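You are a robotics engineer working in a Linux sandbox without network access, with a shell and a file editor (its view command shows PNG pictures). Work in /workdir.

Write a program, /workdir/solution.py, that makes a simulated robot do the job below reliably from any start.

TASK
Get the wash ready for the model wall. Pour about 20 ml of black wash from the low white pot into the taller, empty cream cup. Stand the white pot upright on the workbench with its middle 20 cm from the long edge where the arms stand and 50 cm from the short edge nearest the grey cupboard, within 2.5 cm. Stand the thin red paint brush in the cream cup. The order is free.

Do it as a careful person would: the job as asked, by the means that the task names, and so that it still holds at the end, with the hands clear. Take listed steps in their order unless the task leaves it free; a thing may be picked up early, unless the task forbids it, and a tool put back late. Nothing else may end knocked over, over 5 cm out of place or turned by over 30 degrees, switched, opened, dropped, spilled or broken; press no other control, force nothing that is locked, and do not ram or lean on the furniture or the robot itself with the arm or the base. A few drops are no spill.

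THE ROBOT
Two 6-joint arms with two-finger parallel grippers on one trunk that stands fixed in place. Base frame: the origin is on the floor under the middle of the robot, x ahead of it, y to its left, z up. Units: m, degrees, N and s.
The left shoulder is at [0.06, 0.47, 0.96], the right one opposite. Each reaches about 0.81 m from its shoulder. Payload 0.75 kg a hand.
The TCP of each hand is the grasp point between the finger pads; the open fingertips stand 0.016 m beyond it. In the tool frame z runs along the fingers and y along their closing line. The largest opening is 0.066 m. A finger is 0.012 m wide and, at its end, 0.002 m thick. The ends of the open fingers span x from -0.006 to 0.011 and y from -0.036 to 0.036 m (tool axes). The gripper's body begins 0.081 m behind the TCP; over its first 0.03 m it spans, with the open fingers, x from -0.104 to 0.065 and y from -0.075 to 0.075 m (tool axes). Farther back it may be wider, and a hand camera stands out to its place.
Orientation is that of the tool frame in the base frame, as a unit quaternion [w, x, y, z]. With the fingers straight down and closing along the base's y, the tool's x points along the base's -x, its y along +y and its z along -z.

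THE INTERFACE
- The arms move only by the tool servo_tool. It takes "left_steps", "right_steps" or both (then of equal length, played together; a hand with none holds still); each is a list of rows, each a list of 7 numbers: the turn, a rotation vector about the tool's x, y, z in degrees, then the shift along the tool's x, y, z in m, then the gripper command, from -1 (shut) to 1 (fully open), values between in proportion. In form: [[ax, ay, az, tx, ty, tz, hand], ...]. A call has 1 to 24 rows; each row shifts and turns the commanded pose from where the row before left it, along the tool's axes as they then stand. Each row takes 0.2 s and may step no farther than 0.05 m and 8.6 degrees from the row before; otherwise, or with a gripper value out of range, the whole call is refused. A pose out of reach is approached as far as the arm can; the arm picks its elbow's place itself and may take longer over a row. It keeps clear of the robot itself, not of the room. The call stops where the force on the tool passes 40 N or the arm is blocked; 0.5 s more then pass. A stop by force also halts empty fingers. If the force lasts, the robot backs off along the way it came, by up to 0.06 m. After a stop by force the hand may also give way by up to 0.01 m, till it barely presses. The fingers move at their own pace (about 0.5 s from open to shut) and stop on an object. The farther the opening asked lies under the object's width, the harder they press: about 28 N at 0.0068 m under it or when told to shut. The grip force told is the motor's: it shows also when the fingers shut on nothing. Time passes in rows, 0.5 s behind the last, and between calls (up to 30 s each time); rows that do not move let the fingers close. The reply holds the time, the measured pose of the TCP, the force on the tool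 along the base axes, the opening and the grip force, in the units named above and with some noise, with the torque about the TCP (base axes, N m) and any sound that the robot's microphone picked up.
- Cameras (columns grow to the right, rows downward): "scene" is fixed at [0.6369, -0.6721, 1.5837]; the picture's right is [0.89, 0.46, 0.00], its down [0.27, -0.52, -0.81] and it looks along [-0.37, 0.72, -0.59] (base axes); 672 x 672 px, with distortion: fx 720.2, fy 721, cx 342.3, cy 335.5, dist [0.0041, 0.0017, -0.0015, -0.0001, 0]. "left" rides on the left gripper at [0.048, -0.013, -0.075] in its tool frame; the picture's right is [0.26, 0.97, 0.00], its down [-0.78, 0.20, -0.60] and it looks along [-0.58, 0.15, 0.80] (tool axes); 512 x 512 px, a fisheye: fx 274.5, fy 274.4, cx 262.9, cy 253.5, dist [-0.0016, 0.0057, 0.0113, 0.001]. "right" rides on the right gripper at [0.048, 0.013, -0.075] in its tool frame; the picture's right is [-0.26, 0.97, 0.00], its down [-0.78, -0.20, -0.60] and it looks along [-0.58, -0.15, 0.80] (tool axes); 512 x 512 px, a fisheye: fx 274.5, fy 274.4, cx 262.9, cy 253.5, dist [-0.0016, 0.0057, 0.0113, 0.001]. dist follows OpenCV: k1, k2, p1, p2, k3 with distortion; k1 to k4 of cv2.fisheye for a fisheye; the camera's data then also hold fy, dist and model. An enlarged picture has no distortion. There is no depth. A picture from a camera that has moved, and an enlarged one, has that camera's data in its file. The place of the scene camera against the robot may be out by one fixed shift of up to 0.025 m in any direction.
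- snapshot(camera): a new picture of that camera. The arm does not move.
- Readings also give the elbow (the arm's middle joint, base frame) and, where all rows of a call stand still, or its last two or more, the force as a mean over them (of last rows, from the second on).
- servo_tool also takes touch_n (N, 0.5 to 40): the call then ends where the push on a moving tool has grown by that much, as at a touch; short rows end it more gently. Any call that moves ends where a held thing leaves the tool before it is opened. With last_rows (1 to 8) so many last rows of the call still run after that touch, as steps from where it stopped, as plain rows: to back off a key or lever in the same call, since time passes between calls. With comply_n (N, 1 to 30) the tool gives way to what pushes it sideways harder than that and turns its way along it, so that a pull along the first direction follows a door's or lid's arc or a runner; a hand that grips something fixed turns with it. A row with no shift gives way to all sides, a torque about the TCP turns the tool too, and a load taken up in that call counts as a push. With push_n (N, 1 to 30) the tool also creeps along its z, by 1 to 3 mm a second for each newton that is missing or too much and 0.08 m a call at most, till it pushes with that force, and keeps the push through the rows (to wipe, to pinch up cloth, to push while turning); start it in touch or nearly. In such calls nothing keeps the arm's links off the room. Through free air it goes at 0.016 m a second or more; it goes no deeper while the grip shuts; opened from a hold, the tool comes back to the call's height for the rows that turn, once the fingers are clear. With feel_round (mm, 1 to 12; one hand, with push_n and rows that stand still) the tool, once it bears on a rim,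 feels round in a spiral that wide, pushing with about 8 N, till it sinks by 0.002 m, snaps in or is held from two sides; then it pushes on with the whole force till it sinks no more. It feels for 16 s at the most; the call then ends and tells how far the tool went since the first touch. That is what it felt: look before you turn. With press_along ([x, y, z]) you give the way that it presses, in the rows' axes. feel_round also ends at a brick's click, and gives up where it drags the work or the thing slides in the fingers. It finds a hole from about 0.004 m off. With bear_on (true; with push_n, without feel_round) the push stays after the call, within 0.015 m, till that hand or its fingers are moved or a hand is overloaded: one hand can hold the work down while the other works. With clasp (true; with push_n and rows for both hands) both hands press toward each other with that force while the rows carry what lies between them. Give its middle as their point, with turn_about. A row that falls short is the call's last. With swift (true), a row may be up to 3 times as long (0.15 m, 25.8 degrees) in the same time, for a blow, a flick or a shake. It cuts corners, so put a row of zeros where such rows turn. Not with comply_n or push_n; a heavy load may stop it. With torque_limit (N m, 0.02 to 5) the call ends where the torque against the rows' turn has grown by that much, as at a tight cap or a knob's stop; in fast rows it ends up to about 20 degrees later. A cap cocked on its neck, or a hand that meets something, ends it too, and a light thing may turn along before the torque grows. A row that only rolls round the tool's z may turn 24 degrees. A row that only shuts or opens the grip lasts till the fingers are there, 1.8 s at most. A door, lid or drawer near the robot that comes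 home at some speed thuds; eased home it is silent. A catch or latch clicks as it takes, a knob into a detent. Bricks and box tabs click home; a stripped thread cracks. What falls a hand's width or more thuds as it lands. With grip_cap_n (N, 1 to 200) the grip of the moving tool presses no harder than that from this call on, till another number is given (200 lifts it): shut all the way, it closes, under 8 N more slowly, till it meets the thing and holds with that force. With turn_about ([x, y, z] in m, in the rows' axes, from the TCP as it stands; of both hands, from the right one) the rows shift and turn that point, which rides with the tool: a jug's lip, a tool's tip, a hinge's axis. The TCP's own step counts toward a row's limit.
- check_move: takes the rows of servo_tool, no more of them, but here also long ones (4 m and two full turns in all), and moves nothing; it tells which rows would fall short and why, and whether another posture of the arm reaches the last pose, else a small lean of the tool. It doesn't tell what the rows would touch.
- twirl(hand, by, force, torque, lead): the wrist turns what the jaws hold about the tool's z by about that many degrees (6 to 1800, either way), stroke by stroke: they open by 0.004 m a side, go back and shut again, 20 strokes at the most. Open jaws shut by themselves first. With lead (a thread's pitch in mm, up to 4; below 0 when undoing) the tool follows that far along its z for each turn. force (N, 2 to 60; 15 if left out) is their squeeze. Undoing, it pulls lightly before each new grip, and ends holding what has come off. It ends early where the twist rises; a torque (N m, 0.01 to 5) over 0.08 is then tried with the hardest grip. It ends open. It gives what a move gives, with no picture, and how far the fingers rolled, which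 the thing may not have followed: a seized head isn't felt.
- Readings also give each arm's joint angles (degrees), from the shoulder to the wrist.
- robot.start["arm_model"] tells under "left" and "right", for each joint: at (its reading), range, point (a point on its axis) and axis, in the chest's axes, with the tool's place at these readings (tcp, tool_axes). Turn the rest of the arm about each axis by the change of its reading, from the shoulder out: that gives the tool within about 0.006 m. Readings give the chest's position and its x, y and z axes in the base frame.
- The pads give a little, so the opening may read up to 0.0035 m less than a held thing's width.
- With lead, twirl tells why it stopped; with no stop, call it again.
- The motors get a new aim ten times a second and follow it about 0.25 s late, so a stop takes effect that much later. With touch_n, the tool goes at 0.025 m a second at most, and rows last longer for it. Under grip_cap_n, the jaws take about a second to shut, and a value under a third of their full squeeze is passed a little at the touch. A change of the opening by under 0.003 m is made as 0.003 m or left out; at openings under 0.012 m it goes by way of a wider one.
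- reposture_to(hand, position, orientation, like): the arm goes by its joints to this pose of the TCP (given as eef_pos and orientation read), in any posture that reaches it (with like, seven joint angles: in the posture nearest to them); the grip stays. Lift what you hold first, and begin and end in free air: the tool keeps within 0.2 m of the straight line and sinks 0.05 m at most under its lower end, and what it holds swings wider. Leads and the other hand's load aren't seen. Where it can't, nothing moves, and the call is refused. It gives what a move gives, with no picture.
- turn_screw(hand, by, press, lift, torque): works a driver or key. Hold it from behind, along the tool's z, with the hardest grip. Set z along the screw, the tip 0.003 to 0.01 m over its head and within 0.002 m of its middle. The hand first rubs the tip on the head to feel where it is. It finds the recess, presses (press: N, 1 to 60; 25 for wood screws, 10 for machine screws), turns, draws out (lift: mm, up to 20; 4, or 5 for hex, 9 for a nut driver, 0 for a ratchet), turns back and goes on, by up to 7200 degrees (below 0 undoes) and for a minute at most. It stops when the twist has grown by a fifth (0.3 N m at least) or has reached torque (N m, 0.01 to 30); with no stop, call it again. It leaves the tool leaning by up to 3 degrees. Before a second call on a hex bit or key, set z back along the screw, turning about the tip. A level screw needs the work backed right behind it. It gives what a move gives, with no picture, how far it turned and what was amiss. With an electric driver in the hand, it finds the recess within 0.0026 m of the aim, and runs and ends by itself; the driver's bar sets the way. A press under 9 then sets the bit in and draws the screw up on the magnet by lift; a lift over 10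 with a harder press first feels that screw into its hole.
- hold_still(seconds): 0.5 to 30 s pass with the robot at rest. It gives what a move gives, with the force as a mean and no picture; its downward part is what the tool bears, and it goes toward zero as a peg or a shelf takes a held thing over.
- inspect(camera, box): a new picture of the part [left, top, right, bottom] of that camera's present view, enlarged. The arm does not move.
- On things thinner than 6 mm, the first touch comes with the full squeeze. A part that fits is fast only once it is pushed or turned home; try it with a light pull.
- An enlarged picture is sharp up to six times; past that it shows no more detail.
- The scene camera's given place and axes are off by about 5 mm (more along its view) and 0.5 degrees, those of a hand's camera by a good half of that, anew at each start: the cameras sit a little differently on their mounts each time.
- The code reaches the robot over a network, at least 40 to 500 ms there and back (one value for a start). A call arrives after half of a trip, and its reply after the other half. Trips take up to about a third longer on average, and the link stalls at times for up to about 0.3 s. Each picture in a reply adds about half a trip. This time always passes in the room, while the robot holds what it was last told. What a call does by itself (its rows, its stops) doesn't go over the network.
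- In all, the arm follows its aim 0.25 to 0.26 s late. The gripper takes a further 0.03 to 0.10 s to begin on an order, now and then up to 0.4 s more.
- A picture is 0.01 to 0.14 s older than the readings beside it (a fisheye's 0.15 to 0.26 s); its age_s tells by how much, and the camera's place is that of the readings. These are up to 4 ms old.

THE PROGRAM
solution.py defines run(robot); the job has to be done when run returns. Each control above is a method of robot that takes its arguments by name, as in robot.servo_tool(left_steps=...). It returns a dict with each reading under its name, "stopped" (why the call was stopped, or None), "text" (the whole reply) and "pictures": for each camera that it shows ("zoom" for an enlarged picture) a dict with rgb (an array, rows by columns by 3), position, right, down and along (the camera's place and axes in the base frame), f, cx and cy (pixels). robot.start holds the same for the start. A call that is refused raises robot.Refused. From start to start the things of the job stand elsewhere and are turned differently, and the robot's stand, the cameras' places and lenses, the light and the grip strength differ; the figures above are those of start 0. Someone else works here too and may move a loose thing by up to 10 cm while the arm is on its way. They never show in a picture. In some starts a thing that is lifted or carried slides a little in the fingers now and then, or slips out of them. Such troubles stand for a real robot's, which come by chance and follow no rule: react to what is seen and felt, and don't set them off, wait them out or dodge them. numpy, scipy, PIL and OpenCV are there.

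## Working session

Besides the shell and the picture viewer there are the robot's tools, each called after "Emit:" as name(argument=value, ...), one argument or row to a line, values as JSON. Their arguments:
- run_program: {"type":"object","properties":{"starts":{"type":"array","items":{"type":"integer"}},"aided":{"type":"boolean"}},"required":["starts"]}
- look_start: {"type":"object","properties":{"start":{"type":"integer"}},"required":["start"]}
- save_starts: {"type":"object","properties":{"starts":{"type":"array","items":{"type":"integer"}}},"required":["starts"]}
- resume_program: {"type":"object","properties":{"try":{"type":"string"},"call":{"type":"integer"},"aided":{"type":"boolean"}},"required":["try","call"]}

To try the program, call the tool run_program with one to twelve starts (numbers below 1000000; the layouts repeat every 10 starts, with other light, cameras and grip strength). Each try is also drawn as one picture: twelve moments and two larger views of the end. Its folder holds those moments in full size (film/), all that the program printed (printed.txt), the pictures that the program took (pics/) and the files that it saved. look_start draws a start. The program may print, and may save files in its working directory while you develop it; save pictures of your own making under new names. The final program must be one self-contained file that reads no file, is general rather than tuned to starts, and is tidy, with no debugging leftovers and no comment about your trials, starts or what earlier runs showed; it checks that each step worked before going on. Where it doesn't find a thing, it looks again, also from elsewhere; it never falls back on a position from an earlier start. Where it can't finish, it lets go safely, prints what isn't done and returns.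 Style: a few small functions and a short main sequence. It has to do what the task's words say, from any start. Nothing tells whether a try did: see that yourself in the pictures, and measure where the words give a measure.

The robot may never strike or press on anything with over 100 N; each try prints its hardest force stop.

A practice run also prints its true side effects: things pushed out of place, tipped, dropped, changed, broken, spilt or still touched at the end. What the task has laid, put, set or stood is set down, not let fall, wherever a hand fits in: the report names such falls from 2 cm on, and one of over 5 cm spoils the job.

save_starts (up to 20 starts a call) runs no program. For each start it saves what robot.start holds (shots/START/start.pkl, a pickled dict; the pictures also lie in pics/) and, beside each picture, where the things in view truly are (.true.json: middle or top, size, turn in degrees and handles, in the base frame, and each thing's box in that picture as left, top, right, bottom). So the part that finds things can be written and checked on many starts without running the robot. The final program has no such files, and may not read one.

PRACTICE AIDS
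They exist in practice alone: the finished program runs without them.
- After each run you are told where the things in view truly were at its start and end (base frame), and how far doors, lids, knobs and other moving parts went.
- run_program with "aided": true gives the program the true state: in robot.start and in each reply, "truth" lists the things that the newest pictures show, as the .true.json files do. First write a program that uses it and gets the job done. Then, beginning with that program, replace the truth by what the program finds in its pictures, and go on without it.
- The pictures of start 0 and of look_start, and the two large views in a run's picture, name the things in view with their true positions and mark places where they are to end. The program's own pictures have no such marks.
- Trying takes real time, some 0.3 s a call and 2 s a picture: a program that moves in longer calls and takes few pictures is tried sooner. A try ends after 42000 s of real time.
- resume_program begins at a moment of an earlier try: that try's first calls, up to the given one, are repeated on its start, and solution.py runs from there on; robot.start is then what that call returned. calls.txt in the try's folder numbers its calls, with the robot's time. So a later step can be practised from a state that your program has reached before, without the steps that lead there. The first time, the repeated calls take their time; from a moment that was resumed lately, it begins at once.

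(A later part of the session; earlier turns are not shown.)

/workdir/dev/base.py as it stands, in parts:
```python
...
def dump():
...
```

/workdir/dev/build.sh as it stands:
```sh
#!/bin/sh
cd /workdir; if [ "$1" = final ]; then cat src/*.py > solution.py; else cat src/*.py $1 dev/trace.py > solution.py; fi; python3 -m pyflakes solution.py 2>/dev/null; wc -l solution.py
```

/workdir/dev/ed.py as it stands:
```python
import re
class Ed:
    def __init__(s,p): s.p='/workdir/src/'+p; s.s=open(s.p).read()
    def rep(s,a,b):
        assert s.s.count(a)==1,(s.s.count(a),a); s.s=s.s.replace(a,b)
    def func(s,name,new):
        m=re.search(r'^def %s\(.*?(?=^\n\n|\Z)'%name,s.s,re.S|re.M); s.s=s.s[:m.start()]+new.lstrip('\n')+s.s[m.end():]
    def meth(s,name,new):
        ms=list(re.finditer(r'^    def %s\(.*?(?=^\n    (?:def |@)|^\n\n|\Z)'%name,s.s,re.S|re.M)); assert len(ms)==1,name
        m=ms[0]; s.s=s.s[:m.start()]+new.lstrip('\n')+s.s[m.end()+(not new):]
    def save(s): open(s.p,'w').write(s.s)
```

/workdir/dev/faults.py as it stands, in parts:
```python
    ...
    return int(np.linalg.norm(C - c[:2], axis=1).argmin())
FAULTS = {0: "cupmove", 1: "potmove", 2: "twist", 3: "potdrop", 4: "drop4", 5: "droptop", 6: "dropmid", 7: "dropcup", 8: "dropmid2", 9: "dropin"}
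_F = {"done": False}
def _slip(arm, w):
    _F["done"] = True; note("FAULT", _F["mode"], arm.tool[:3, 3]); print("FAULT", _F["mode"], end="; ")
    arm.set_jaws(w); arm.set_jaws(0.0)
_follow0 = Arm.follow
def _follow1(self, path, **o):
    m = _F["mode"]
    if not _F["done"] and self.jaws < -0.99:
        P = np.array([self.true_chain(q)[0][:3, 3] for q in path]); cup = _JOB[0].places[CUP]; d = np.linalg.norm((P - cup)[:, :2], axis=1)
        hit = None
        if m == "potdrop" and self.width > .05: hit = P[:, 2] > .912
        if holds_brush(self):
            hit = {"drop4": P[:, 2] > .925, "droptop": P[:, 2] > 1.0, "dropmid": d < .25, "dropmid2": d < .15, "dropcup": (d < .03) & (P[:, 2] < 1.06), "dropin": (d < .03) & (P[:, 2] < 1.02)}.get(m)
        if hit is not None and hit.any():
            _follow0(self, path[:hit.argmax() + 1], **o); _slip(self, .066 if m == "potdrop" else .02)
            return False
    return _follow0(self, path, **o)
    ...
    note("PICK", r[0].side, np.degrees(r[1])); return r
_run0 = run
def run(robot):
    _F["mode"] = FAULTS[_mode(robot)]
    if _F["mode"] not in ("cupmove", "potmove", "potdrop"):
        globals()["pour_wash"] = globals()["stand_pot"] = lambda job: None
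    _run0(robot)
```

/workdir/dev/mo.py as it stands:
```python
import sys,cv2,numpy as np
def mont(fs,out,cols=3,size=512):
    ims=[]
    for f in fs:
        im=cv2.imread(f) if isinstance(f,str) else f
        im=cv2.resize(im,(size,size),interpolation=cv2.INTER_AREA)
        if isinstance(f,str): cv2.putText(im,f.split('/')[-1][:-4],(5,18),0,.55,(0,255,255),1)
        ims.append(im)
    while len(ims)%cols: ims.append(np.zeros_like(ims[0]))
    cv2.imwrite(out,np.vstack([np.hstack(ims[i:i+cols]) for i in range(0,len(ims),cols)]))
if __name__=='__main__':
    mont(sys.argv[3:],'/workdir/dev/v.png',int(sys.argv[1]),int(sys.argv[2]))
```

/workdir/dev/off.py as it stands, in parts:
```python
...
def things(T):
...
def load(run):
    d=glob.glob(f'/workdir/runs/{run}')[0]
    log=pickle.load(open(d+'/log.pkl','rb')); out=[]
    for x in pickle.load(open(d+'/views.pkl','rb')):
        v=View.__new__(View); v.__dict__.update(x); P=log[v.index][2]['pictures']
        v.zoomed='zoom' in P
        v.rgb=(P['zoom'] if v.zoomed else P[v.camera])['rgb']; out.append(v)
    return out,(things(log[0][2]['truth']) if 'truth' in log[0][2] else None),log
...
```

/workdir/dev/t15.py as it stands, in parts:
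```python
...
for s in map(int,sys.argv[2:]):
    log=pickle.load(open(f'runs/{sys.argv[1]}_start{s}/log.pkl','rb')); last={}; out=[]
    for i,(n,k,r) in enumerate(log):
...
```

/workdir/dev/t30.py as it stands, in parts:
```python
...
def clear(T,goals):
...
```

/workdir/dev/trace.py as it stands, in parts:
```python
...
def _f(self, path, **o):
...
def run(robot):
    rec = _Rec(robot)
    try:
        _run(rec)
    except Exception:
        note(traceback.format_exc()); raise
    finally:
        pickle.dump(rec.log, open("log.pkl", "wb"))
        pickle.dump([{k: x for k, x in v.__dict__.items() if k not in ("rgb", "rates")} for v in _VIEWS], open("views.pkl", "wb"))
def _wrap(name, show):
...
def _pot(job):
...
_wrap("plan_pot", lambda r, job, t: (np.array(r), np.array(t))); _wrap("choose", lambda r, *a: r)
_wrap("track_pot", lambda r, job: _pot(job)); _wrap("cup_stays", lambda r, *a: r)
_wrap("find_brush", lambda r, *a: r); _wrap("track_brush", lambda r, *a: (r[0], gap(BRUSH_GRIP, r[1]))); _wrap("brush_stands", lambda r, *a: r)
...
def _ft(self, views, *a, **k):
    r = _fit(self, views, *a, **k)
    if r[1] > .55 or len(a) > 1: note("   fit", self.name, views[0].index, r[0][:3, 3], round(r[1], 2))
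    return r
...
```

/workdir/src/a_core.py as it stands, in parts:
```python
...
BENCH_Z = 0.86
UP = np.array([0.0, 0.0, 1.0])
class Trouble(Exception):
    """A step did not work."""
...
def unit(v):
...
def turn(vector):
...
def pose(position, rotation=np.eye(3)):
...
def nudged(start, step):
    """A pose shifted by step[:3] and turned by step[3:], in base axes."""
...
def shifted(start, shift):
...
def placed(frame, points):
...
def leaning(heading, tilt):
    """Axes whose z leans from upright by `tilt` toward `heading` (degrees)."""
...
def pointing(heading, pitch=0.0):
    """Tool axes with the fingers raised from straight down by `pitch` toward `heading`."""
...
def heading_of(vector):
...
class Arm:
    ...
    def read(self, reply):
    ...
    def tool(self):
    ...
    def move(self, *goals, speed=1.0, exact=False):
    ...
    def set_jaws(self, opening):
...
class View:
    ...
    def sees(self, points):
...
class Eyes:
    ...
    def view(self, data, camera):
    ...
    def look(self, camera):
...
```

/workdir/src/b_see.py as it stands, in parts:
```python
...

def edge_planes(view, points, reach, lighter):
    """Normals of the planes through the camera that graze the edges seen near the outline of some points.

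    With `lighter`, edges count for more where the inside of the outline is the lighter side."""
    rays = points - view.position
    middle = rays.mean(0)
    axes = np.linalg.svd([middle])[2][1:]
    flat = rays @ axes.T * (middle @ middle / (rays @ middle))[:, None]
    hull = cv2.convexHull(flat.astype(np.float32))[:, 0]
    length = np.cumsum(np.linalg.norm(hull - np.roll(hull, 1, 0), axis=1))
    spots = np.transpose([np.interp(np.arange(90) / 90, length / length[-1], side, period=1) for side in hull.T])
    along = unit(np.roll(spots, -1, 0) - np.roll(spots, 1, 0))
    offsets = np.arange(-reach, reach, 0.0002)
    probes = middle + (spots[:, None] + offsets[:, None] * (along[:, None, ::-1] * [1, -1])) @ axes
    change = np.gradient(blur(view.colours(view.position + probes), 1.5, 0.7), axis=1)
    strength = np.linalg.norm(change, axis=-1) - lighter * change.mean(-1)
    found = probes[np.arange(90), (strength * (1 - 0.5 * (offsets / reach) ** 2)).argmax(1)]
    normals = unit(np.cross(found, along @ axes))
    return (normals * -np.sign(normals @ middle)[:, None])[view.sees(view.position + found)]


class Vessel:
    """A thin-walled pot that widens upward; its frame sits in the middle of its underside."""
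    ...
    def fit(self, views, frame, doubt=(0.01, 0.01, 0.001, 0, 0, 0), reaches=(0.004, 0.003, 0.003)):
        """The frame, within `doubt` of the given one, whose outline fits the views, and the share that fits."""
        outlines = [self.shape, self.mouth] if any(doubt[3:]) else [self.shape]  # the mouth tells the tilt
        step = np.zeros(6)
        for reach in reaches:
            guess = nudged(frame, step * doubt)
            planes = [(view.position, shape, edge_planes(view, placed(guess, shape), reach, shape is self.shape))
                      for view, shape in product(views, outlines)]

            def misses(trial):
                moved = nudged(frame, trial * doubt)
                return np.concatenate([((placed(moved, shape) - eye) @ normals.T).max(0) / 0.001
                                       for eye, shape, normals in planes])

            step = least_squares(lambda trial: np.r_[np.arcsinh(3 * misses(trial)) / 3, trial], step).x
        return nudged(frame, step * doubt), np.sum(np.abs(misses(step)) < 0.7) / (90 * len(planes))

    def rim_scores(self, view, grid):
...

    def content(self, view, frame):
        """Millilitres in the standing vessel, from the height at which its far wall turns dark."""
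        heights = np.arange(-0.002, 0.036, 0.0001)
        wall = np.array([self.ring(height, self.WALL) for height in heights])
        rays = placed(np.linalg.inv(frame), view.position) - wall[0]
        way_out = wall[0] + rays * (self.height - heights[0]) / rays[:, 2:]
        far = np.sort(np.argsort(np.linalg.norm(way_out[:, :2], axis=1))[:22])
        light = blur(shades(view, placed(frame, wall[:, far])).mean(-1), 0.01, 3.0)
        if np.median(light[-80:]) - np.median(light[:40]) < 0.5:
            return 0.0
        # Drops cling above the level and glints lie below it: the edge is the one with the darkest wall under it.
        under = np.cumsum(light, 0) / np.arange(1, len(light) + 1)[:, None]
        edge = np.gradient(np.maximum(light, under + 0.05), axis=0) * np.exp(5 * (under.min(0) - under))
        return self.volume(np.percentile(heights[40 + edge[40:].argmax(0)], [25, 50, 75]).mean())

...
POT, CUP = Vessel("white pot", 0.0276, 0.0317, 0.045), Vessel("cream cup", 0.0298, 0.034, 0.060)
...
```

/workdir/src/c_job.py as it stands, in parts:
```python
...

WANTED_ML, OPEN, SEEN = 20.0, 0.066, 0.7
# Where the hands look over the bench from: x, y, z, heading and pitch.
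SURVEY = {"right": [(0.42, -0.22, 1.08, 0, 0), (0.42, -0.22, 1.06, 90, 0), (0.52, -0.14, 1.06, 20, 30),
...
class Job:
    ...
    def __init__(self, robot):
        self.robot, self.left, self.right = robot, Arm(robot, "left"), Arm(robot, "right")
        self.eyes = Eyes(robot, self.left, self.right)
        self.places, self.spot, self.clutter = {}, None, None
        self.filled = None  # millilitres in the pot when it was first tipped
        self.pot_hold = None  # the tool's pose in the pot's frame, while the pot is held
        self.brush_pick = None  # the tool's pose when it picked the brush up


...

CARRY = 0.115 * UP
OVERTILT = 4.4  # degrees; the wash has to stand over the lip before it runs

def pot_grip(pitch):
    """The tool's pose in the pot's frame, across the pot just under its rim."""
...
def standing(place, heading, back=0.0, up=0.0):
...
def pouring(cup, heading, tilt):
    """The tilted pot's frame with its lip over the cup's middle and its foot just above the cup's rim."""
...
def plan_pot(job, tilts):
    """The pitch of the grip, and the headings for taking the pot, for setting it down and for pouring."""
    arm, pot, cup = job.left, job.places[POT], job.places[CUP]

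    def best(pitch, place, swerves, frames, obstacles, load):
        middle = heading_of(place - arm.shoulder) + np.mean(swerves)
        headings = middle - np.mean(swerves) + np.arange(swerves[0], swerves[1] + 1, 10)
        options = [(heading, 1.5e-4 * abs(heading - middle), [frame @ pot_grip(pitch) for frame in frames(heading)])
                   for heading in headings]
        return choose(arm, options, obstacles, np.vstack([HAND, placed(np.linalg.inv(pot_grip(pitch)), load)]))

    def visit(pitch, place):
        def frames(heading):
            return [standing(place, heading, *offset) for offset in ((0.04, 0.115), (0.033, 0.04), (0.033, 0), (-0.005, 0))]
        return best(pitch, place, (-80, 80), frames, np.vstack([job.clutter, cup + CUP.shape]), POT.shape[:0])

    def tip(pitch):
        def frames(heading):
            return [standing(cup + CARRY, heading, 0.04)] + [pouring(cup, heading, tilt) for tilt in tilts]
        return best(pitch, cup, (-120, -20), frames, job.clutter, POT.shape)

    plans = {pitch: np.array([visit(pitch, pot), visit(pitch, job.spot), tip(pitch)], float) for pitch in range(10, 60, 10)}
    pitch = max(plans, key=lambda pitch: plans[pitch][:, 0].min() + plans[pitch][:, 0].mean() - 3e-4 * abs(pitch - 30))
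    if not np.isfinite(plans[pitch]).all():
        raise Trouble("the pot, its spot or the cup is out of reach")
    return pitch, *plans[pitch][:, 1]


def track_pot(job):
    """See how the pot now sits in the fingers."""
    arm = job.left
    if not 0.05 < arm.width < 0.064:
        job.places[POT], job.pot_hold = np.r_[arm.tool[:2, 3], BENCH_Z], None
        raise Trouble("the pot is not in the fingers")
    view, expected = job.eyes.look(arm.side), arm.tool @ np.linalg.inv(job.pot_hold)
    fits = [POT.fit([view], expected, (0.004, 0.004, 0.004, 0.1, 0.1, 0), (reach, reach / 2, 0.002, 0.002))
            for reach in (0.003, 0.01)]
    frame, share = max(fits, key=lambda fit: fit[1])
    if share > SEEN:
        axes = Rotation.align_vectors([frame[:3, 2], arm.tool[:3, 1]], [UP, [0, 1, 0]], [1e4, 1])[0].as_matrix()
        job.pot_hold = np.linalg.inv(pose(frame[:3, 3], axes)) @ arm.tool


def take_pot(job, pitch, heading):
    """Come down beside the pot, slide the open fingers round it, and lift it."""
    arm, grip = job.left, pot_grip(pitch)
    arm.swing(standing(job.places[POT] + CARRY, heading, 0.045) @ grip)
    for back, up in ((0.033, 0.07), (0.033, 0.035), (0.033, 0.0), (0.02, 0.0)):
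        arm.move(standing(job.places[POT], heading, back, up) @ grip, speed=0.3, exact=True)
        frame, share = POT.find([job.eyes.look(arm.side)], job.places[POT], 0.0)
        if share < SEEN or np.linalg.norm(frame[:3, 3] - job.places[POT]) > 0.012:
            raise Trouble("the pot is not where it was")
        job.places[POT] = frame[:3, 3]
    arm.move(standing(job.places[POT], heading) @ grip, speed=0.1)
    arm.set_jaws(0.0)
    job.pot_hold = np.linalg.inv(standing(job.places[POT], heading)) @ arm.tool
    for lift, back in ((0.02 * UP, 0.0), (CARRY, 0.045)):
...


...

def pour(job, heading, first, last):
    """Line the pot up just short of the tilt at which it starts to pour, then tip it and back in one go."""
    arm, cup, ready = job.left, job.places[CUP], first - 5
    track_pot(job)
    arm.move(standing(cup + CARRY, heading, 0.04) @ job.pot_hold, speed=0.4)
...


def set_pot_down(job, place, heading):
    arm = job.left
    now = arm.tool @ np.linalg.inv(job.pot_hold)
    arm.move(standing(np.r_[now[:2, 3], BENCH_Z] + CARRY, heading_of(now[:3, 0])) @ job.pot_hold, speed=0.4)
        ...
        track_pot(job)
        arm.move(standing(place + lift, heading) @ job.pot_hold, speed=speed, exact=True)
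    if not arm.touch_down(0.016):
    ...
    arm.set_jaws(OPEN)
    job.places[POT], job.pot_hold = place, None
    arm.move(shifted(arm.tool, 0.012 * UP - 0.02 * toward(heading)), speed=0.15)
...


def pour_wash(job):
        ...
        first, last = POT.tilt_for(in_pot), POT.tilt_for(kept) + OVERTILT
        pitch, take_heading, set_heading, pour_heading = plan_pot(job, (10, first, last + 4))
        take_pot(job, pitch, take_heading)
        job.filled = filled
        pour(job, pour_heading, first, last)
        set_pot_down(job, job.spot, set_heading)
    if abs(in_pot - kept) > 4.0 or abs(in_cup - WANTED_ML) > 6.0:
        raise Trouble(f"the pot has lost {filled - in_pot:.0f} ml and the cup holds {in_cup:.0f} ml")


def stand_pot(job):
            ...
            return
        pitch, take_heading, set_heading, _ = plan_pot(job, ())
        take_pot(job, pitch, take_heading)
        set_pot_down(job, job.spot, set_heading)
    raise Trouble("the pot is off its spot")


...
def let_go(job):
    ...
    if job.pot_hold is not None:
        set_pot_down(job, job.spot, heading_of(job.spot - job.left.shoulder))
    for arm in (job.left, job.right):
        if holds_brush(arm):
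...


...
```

View /workdir/dev/v.png

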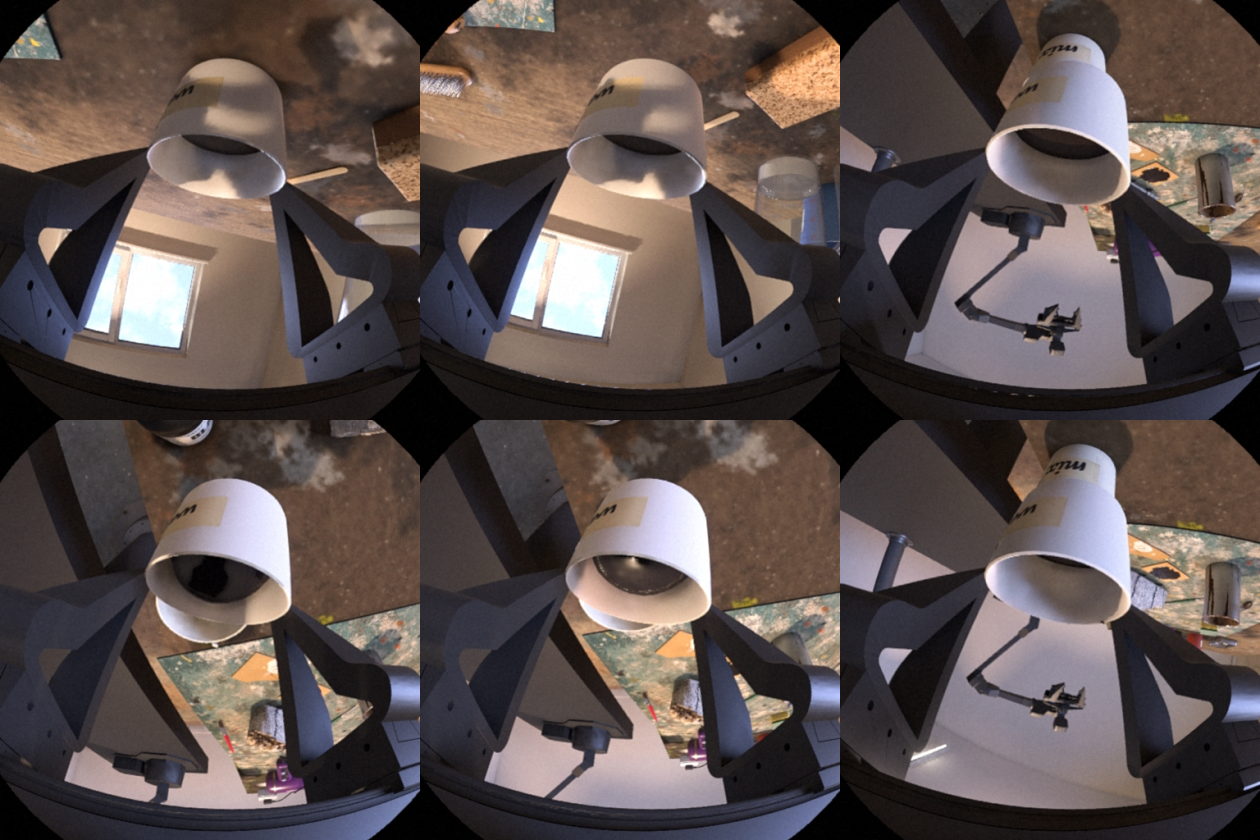

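```bash
cd /workdir && python3 - <<'E'
exec(open('/workdir/dev/ed.py').read())
e=Ed('b_see.py')
e.rep('''    def content(self, view, frame):''','''    def find_held(self, view, expected):
        """Like `find`, for a vessel that may have slid or swung between the fingers."""
        best = expected, 0.0
        for ahead, tilt, down in product((0, 0.009, -0.009), (0, 15, -15), (0, 0.007, 0.014)):
            guess = expected @ pose([ahead, 0, self.height - down], leaning(0, tilt)) @ pose(-self.height * UP)
            fit = self.fit([view], guess, (0.004, 0.004, 0.004, 0.1, 0.1, 0), (0.006, 0.004, 0.002, 0.002))
            best = max(best, fit, key=lambda fit: fit[1])
            if down > 0.01 and best[1] > 0.85:
                break
        return best

    def content(self, view, frame):''')
e.save()
E
cat > dev/t35.py <<'E'
exec(open('dev/off.py').read())
import re
rng=np.random.default_rng(int(sys.argv[1][-1]))
for run in sys.argv[1:]:
    V,T,log=load(run); N=open(f'runs/{run}/notes.txt').read()
    for m in re.finditer(r'fit white pot (\d+) [^\n]*\n< track_pot \S+ \(array\((\[.*?\])\), array\((\[.*?\])\)',N):
        i=int(m[1]); v=next(v for v in V if v.index==i); hold=pose(np.array(eval(m[2]))/1000,turn(np.radians(eval(m[3])))@pointing(0))
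        f0=v.tool@np.linalg.inv(hold); out=[]
        for k in range(3 if '63' not in run else 1):
            a,t,d=(0,0,0) if k==0 else (rng.uniform(-.01,.01),rng.uniform(-22,22),rng.uniform(-.002,.018))
            ex=f0@np.linalg.inv(pose([a,0,.045-d],leaning(0,t))@pose(-.045*UP)); t0=time.time()
            f,s=POT.find_held(v,ex); e=np.linalg.norm(placed(f,.03*UP)-placed(f0,.03*UP))*1000; ang=np.degrees(np.arccos(min(1,f[:3,2]@f0[:3,2])))
            if e>1.5 or ang>1.5 or s<.82: out.append('(%.0f %.0f %.0f) %.2f e%.0f a%.1f %.0fs'%(a*1000,t,d*1000,s,e,ang,time.time()-t0))
        if '63' in run: t=things(log[i][2]['truth'])['wash pot']; out.append(f"true {t['tilt']} got %.1f dz %.0f"%(np.degrees(np.arccos(f[2,2])),1000*(placed(f,.0225*UP)[2]-t['centre'][2])))
        if out: print(run[-2:],i,*out)
E
export OMP_NUM_THREADS=1 && (python3 dev/t35.py 024_start63 023_start5{0,1,2,3} > /tmp/a.txt 2>&1 & python3 dev/t35.py 023_start5{4,5,6,7,8,9} > /tmp/b.txt 2>&1; wait; cat /tmp/a.txt /tmp/b.txt)
```

```text
63 70 true 0 got 0.9 dz 0
63 75 (0 0 0) 0.91 e20 a1.9 0s true 0 got 0.3 dz 0
63 77 (0 0 0) 0.89 e22 a2.2 1s true 2 got 1.9 dz 0
63 81 (0 0 0) 0.87 e20 a2.5 4s true 4 got 2.4 dz -2
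63 88 (0 0 0) 0.82 e7 a1.9 5s true 35 got 48.2 dz 22
63 98 (0 0 0) 0.94 e18 a14.1 2s true 12 got 11.6 dz -2
63 102 (0 0 0) 0.89 e18 a14.7 2s true 14 got 14.5 dz -0
63 105 (0 0 0) 0.85 e16 a15.3 5s true 14 got 14.8 dz 0
63 150 true 0 got 0.8 dz -0
63 152 true 0 got 0.5 dz 0
63 154 true 0 got 0.2 dz 0
63 158 true 0 got 0.5 dz -2
63 162 true 37 got 37.7 dz 1
63 170 true 2 got 2.0 dz -2
63 176 true 3 got 2.8 dz 1
63 180 true 0 got 0.2 dz 1
50 66 (9 -9 11) 0.88 e1 a2.0 1s
53 76 (1 -22 -1) 0.86 e11 a18.1 0s
53 92 (0 -15 7) 0.86 e10 a18.2 0s (7 3 17) 0.86 e19 a3.6 4s
55 71 (-9 18 9) 0.95 e2 a1.4 4s
55 98 (-8 7 8) 0.86 e2 a1.6 1s
57 79 (8 -4 4) 0.86 e7 a8.5 0s
57 94 (0 0 0) 0.87 e11 a2.0 2s (9 -21 17) 0.86 e11 a5.5 1s (-7 15 4) 0.77 e8 a1.7 3s
```

```bash
cd /workdir && python3 - <<'E'
exec(open('/workdir/dev/ed.py').read())
e=Ed('b_see.py')
e.rep('''    """Normals of the planes through the camera that graze the edges seen near the outline of some points.
''','''    """Normals of the planes through the camera that graze the edges near some points' outline, and their clearness.
''')
e.rep('''    found = probes[np.arange(90), (strength * (1 - 0.5 * (offsets / reach) ** 2)).argmax(1)]
    normals = unit(np.cross(found, along @ axes))
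    return (normals * -np.sign(normals @ middle)[:, None])[view.sees(view.position + found)]
''','''    found = np.arange(90), (strength * (1 - 0.5 * (offsets / reach) ** 2)).argmax(1)
    normals, seen = unit(np.cross(probes[found], along @ axes)), view.sees(view.position + probes[found])
    return (normals * -np.sign(normals @ middle)[:, None])[seen], np.minimum(strength[found] / CLEAR_EDGE, 1.0)[seen]
''')
e.rep('''def edge_planes(''','''CLEAR_EDGE = 4.0  # change of colour in 0.2 mm from which an edge counts in full


def edge_planes(''')
e.rep("planes = [(view.position, shape, edge_planes(","planes = [(view.position, shape, *edge_planes(")
e.rep("for eye, shape, normals in planes])","for eye, shape, normals, _ in planes])")
e.rep('''        return nudged(frame, step * doubt), np.sum(np.abs(misses(step)) < 0.7) / (90 * len(planes))
''','''        clearness = np.concatenate([plane[-1] for plane in planes])
        return nudged(frame, step * doubt), clearness @ (np.abs(misses(step)) < 0.7) / (90 * len(planes))
''')
e.meth('find_held','''
    def find_held(self, view, expected):
        """Like `find`, for a vessel that may have slid or swung between the fingers."""
        guesses = [expected @ pose([ahead, 0, self.height - down], leaning(0, tilt)) @ pose(-self.height * UP)
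                   for ahead, tilt, down in product((0, 0.009, -0.009), (0, 15, -15), (0, 0.007, 0.014))]
        return max((self.fit([view], guess, (0.004, 0.004, 0.004, 0.1, 0.1, 0), (0.005, 0.003, 0.002, 0.002))
                    for guess in guesses), key=lambda fit: fit[1])
''')
e.save()
s=open('dev/t35.py').read()
s=s.replace("for run in","ALL=[]; _f=Vessel.fit\nVessel.fit=lambda *a:(ALL.append(_f(*a)),ALL[-1])[1]\nfor run in",1)
s=s.replace("    V,T,log=load(run);","    R=[]; V,T,log=load(run);")
s=s.replace("        if '63' in run: t=","        ref=f if '63' in run else f0; E=np.array([np.linalg.norm(placed(a[0],POT.shape).reshape(2,-1,3).mean(1)-placed(ref,POT.shape).reshape(2,-1,3).mean(1),axis=1).max() for a in ALL]); S=np.array([a[1] for a in ALL]); ALL.clear(); R.append('%.2f/%.2f'%(S[E<.004].max(initial=0),S[E>.004].max(initial=0)))\n        if '63' in run: t=")
s=s.replace("or s<.82","")+"    print(run[-2:],*R)\n"
open('dev/t35.py','w').write(s)
E
export OMP_NUM_THREADS=1 && (python3 dev/t35.py 024_start63 023_start5{0,1,2,3} > /tmp/a.txt 2>&1 & python3 dev/t35.py 023_start5{4,5,6,7,8,9} > /tmp/b.txt 2>&1; wait; cat /tmp/a.txt /tmp/b.txt)
```

```text
Still running in the background as job /tmp/bash_jobs.1000/967250783b49 (pid 5884).
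```

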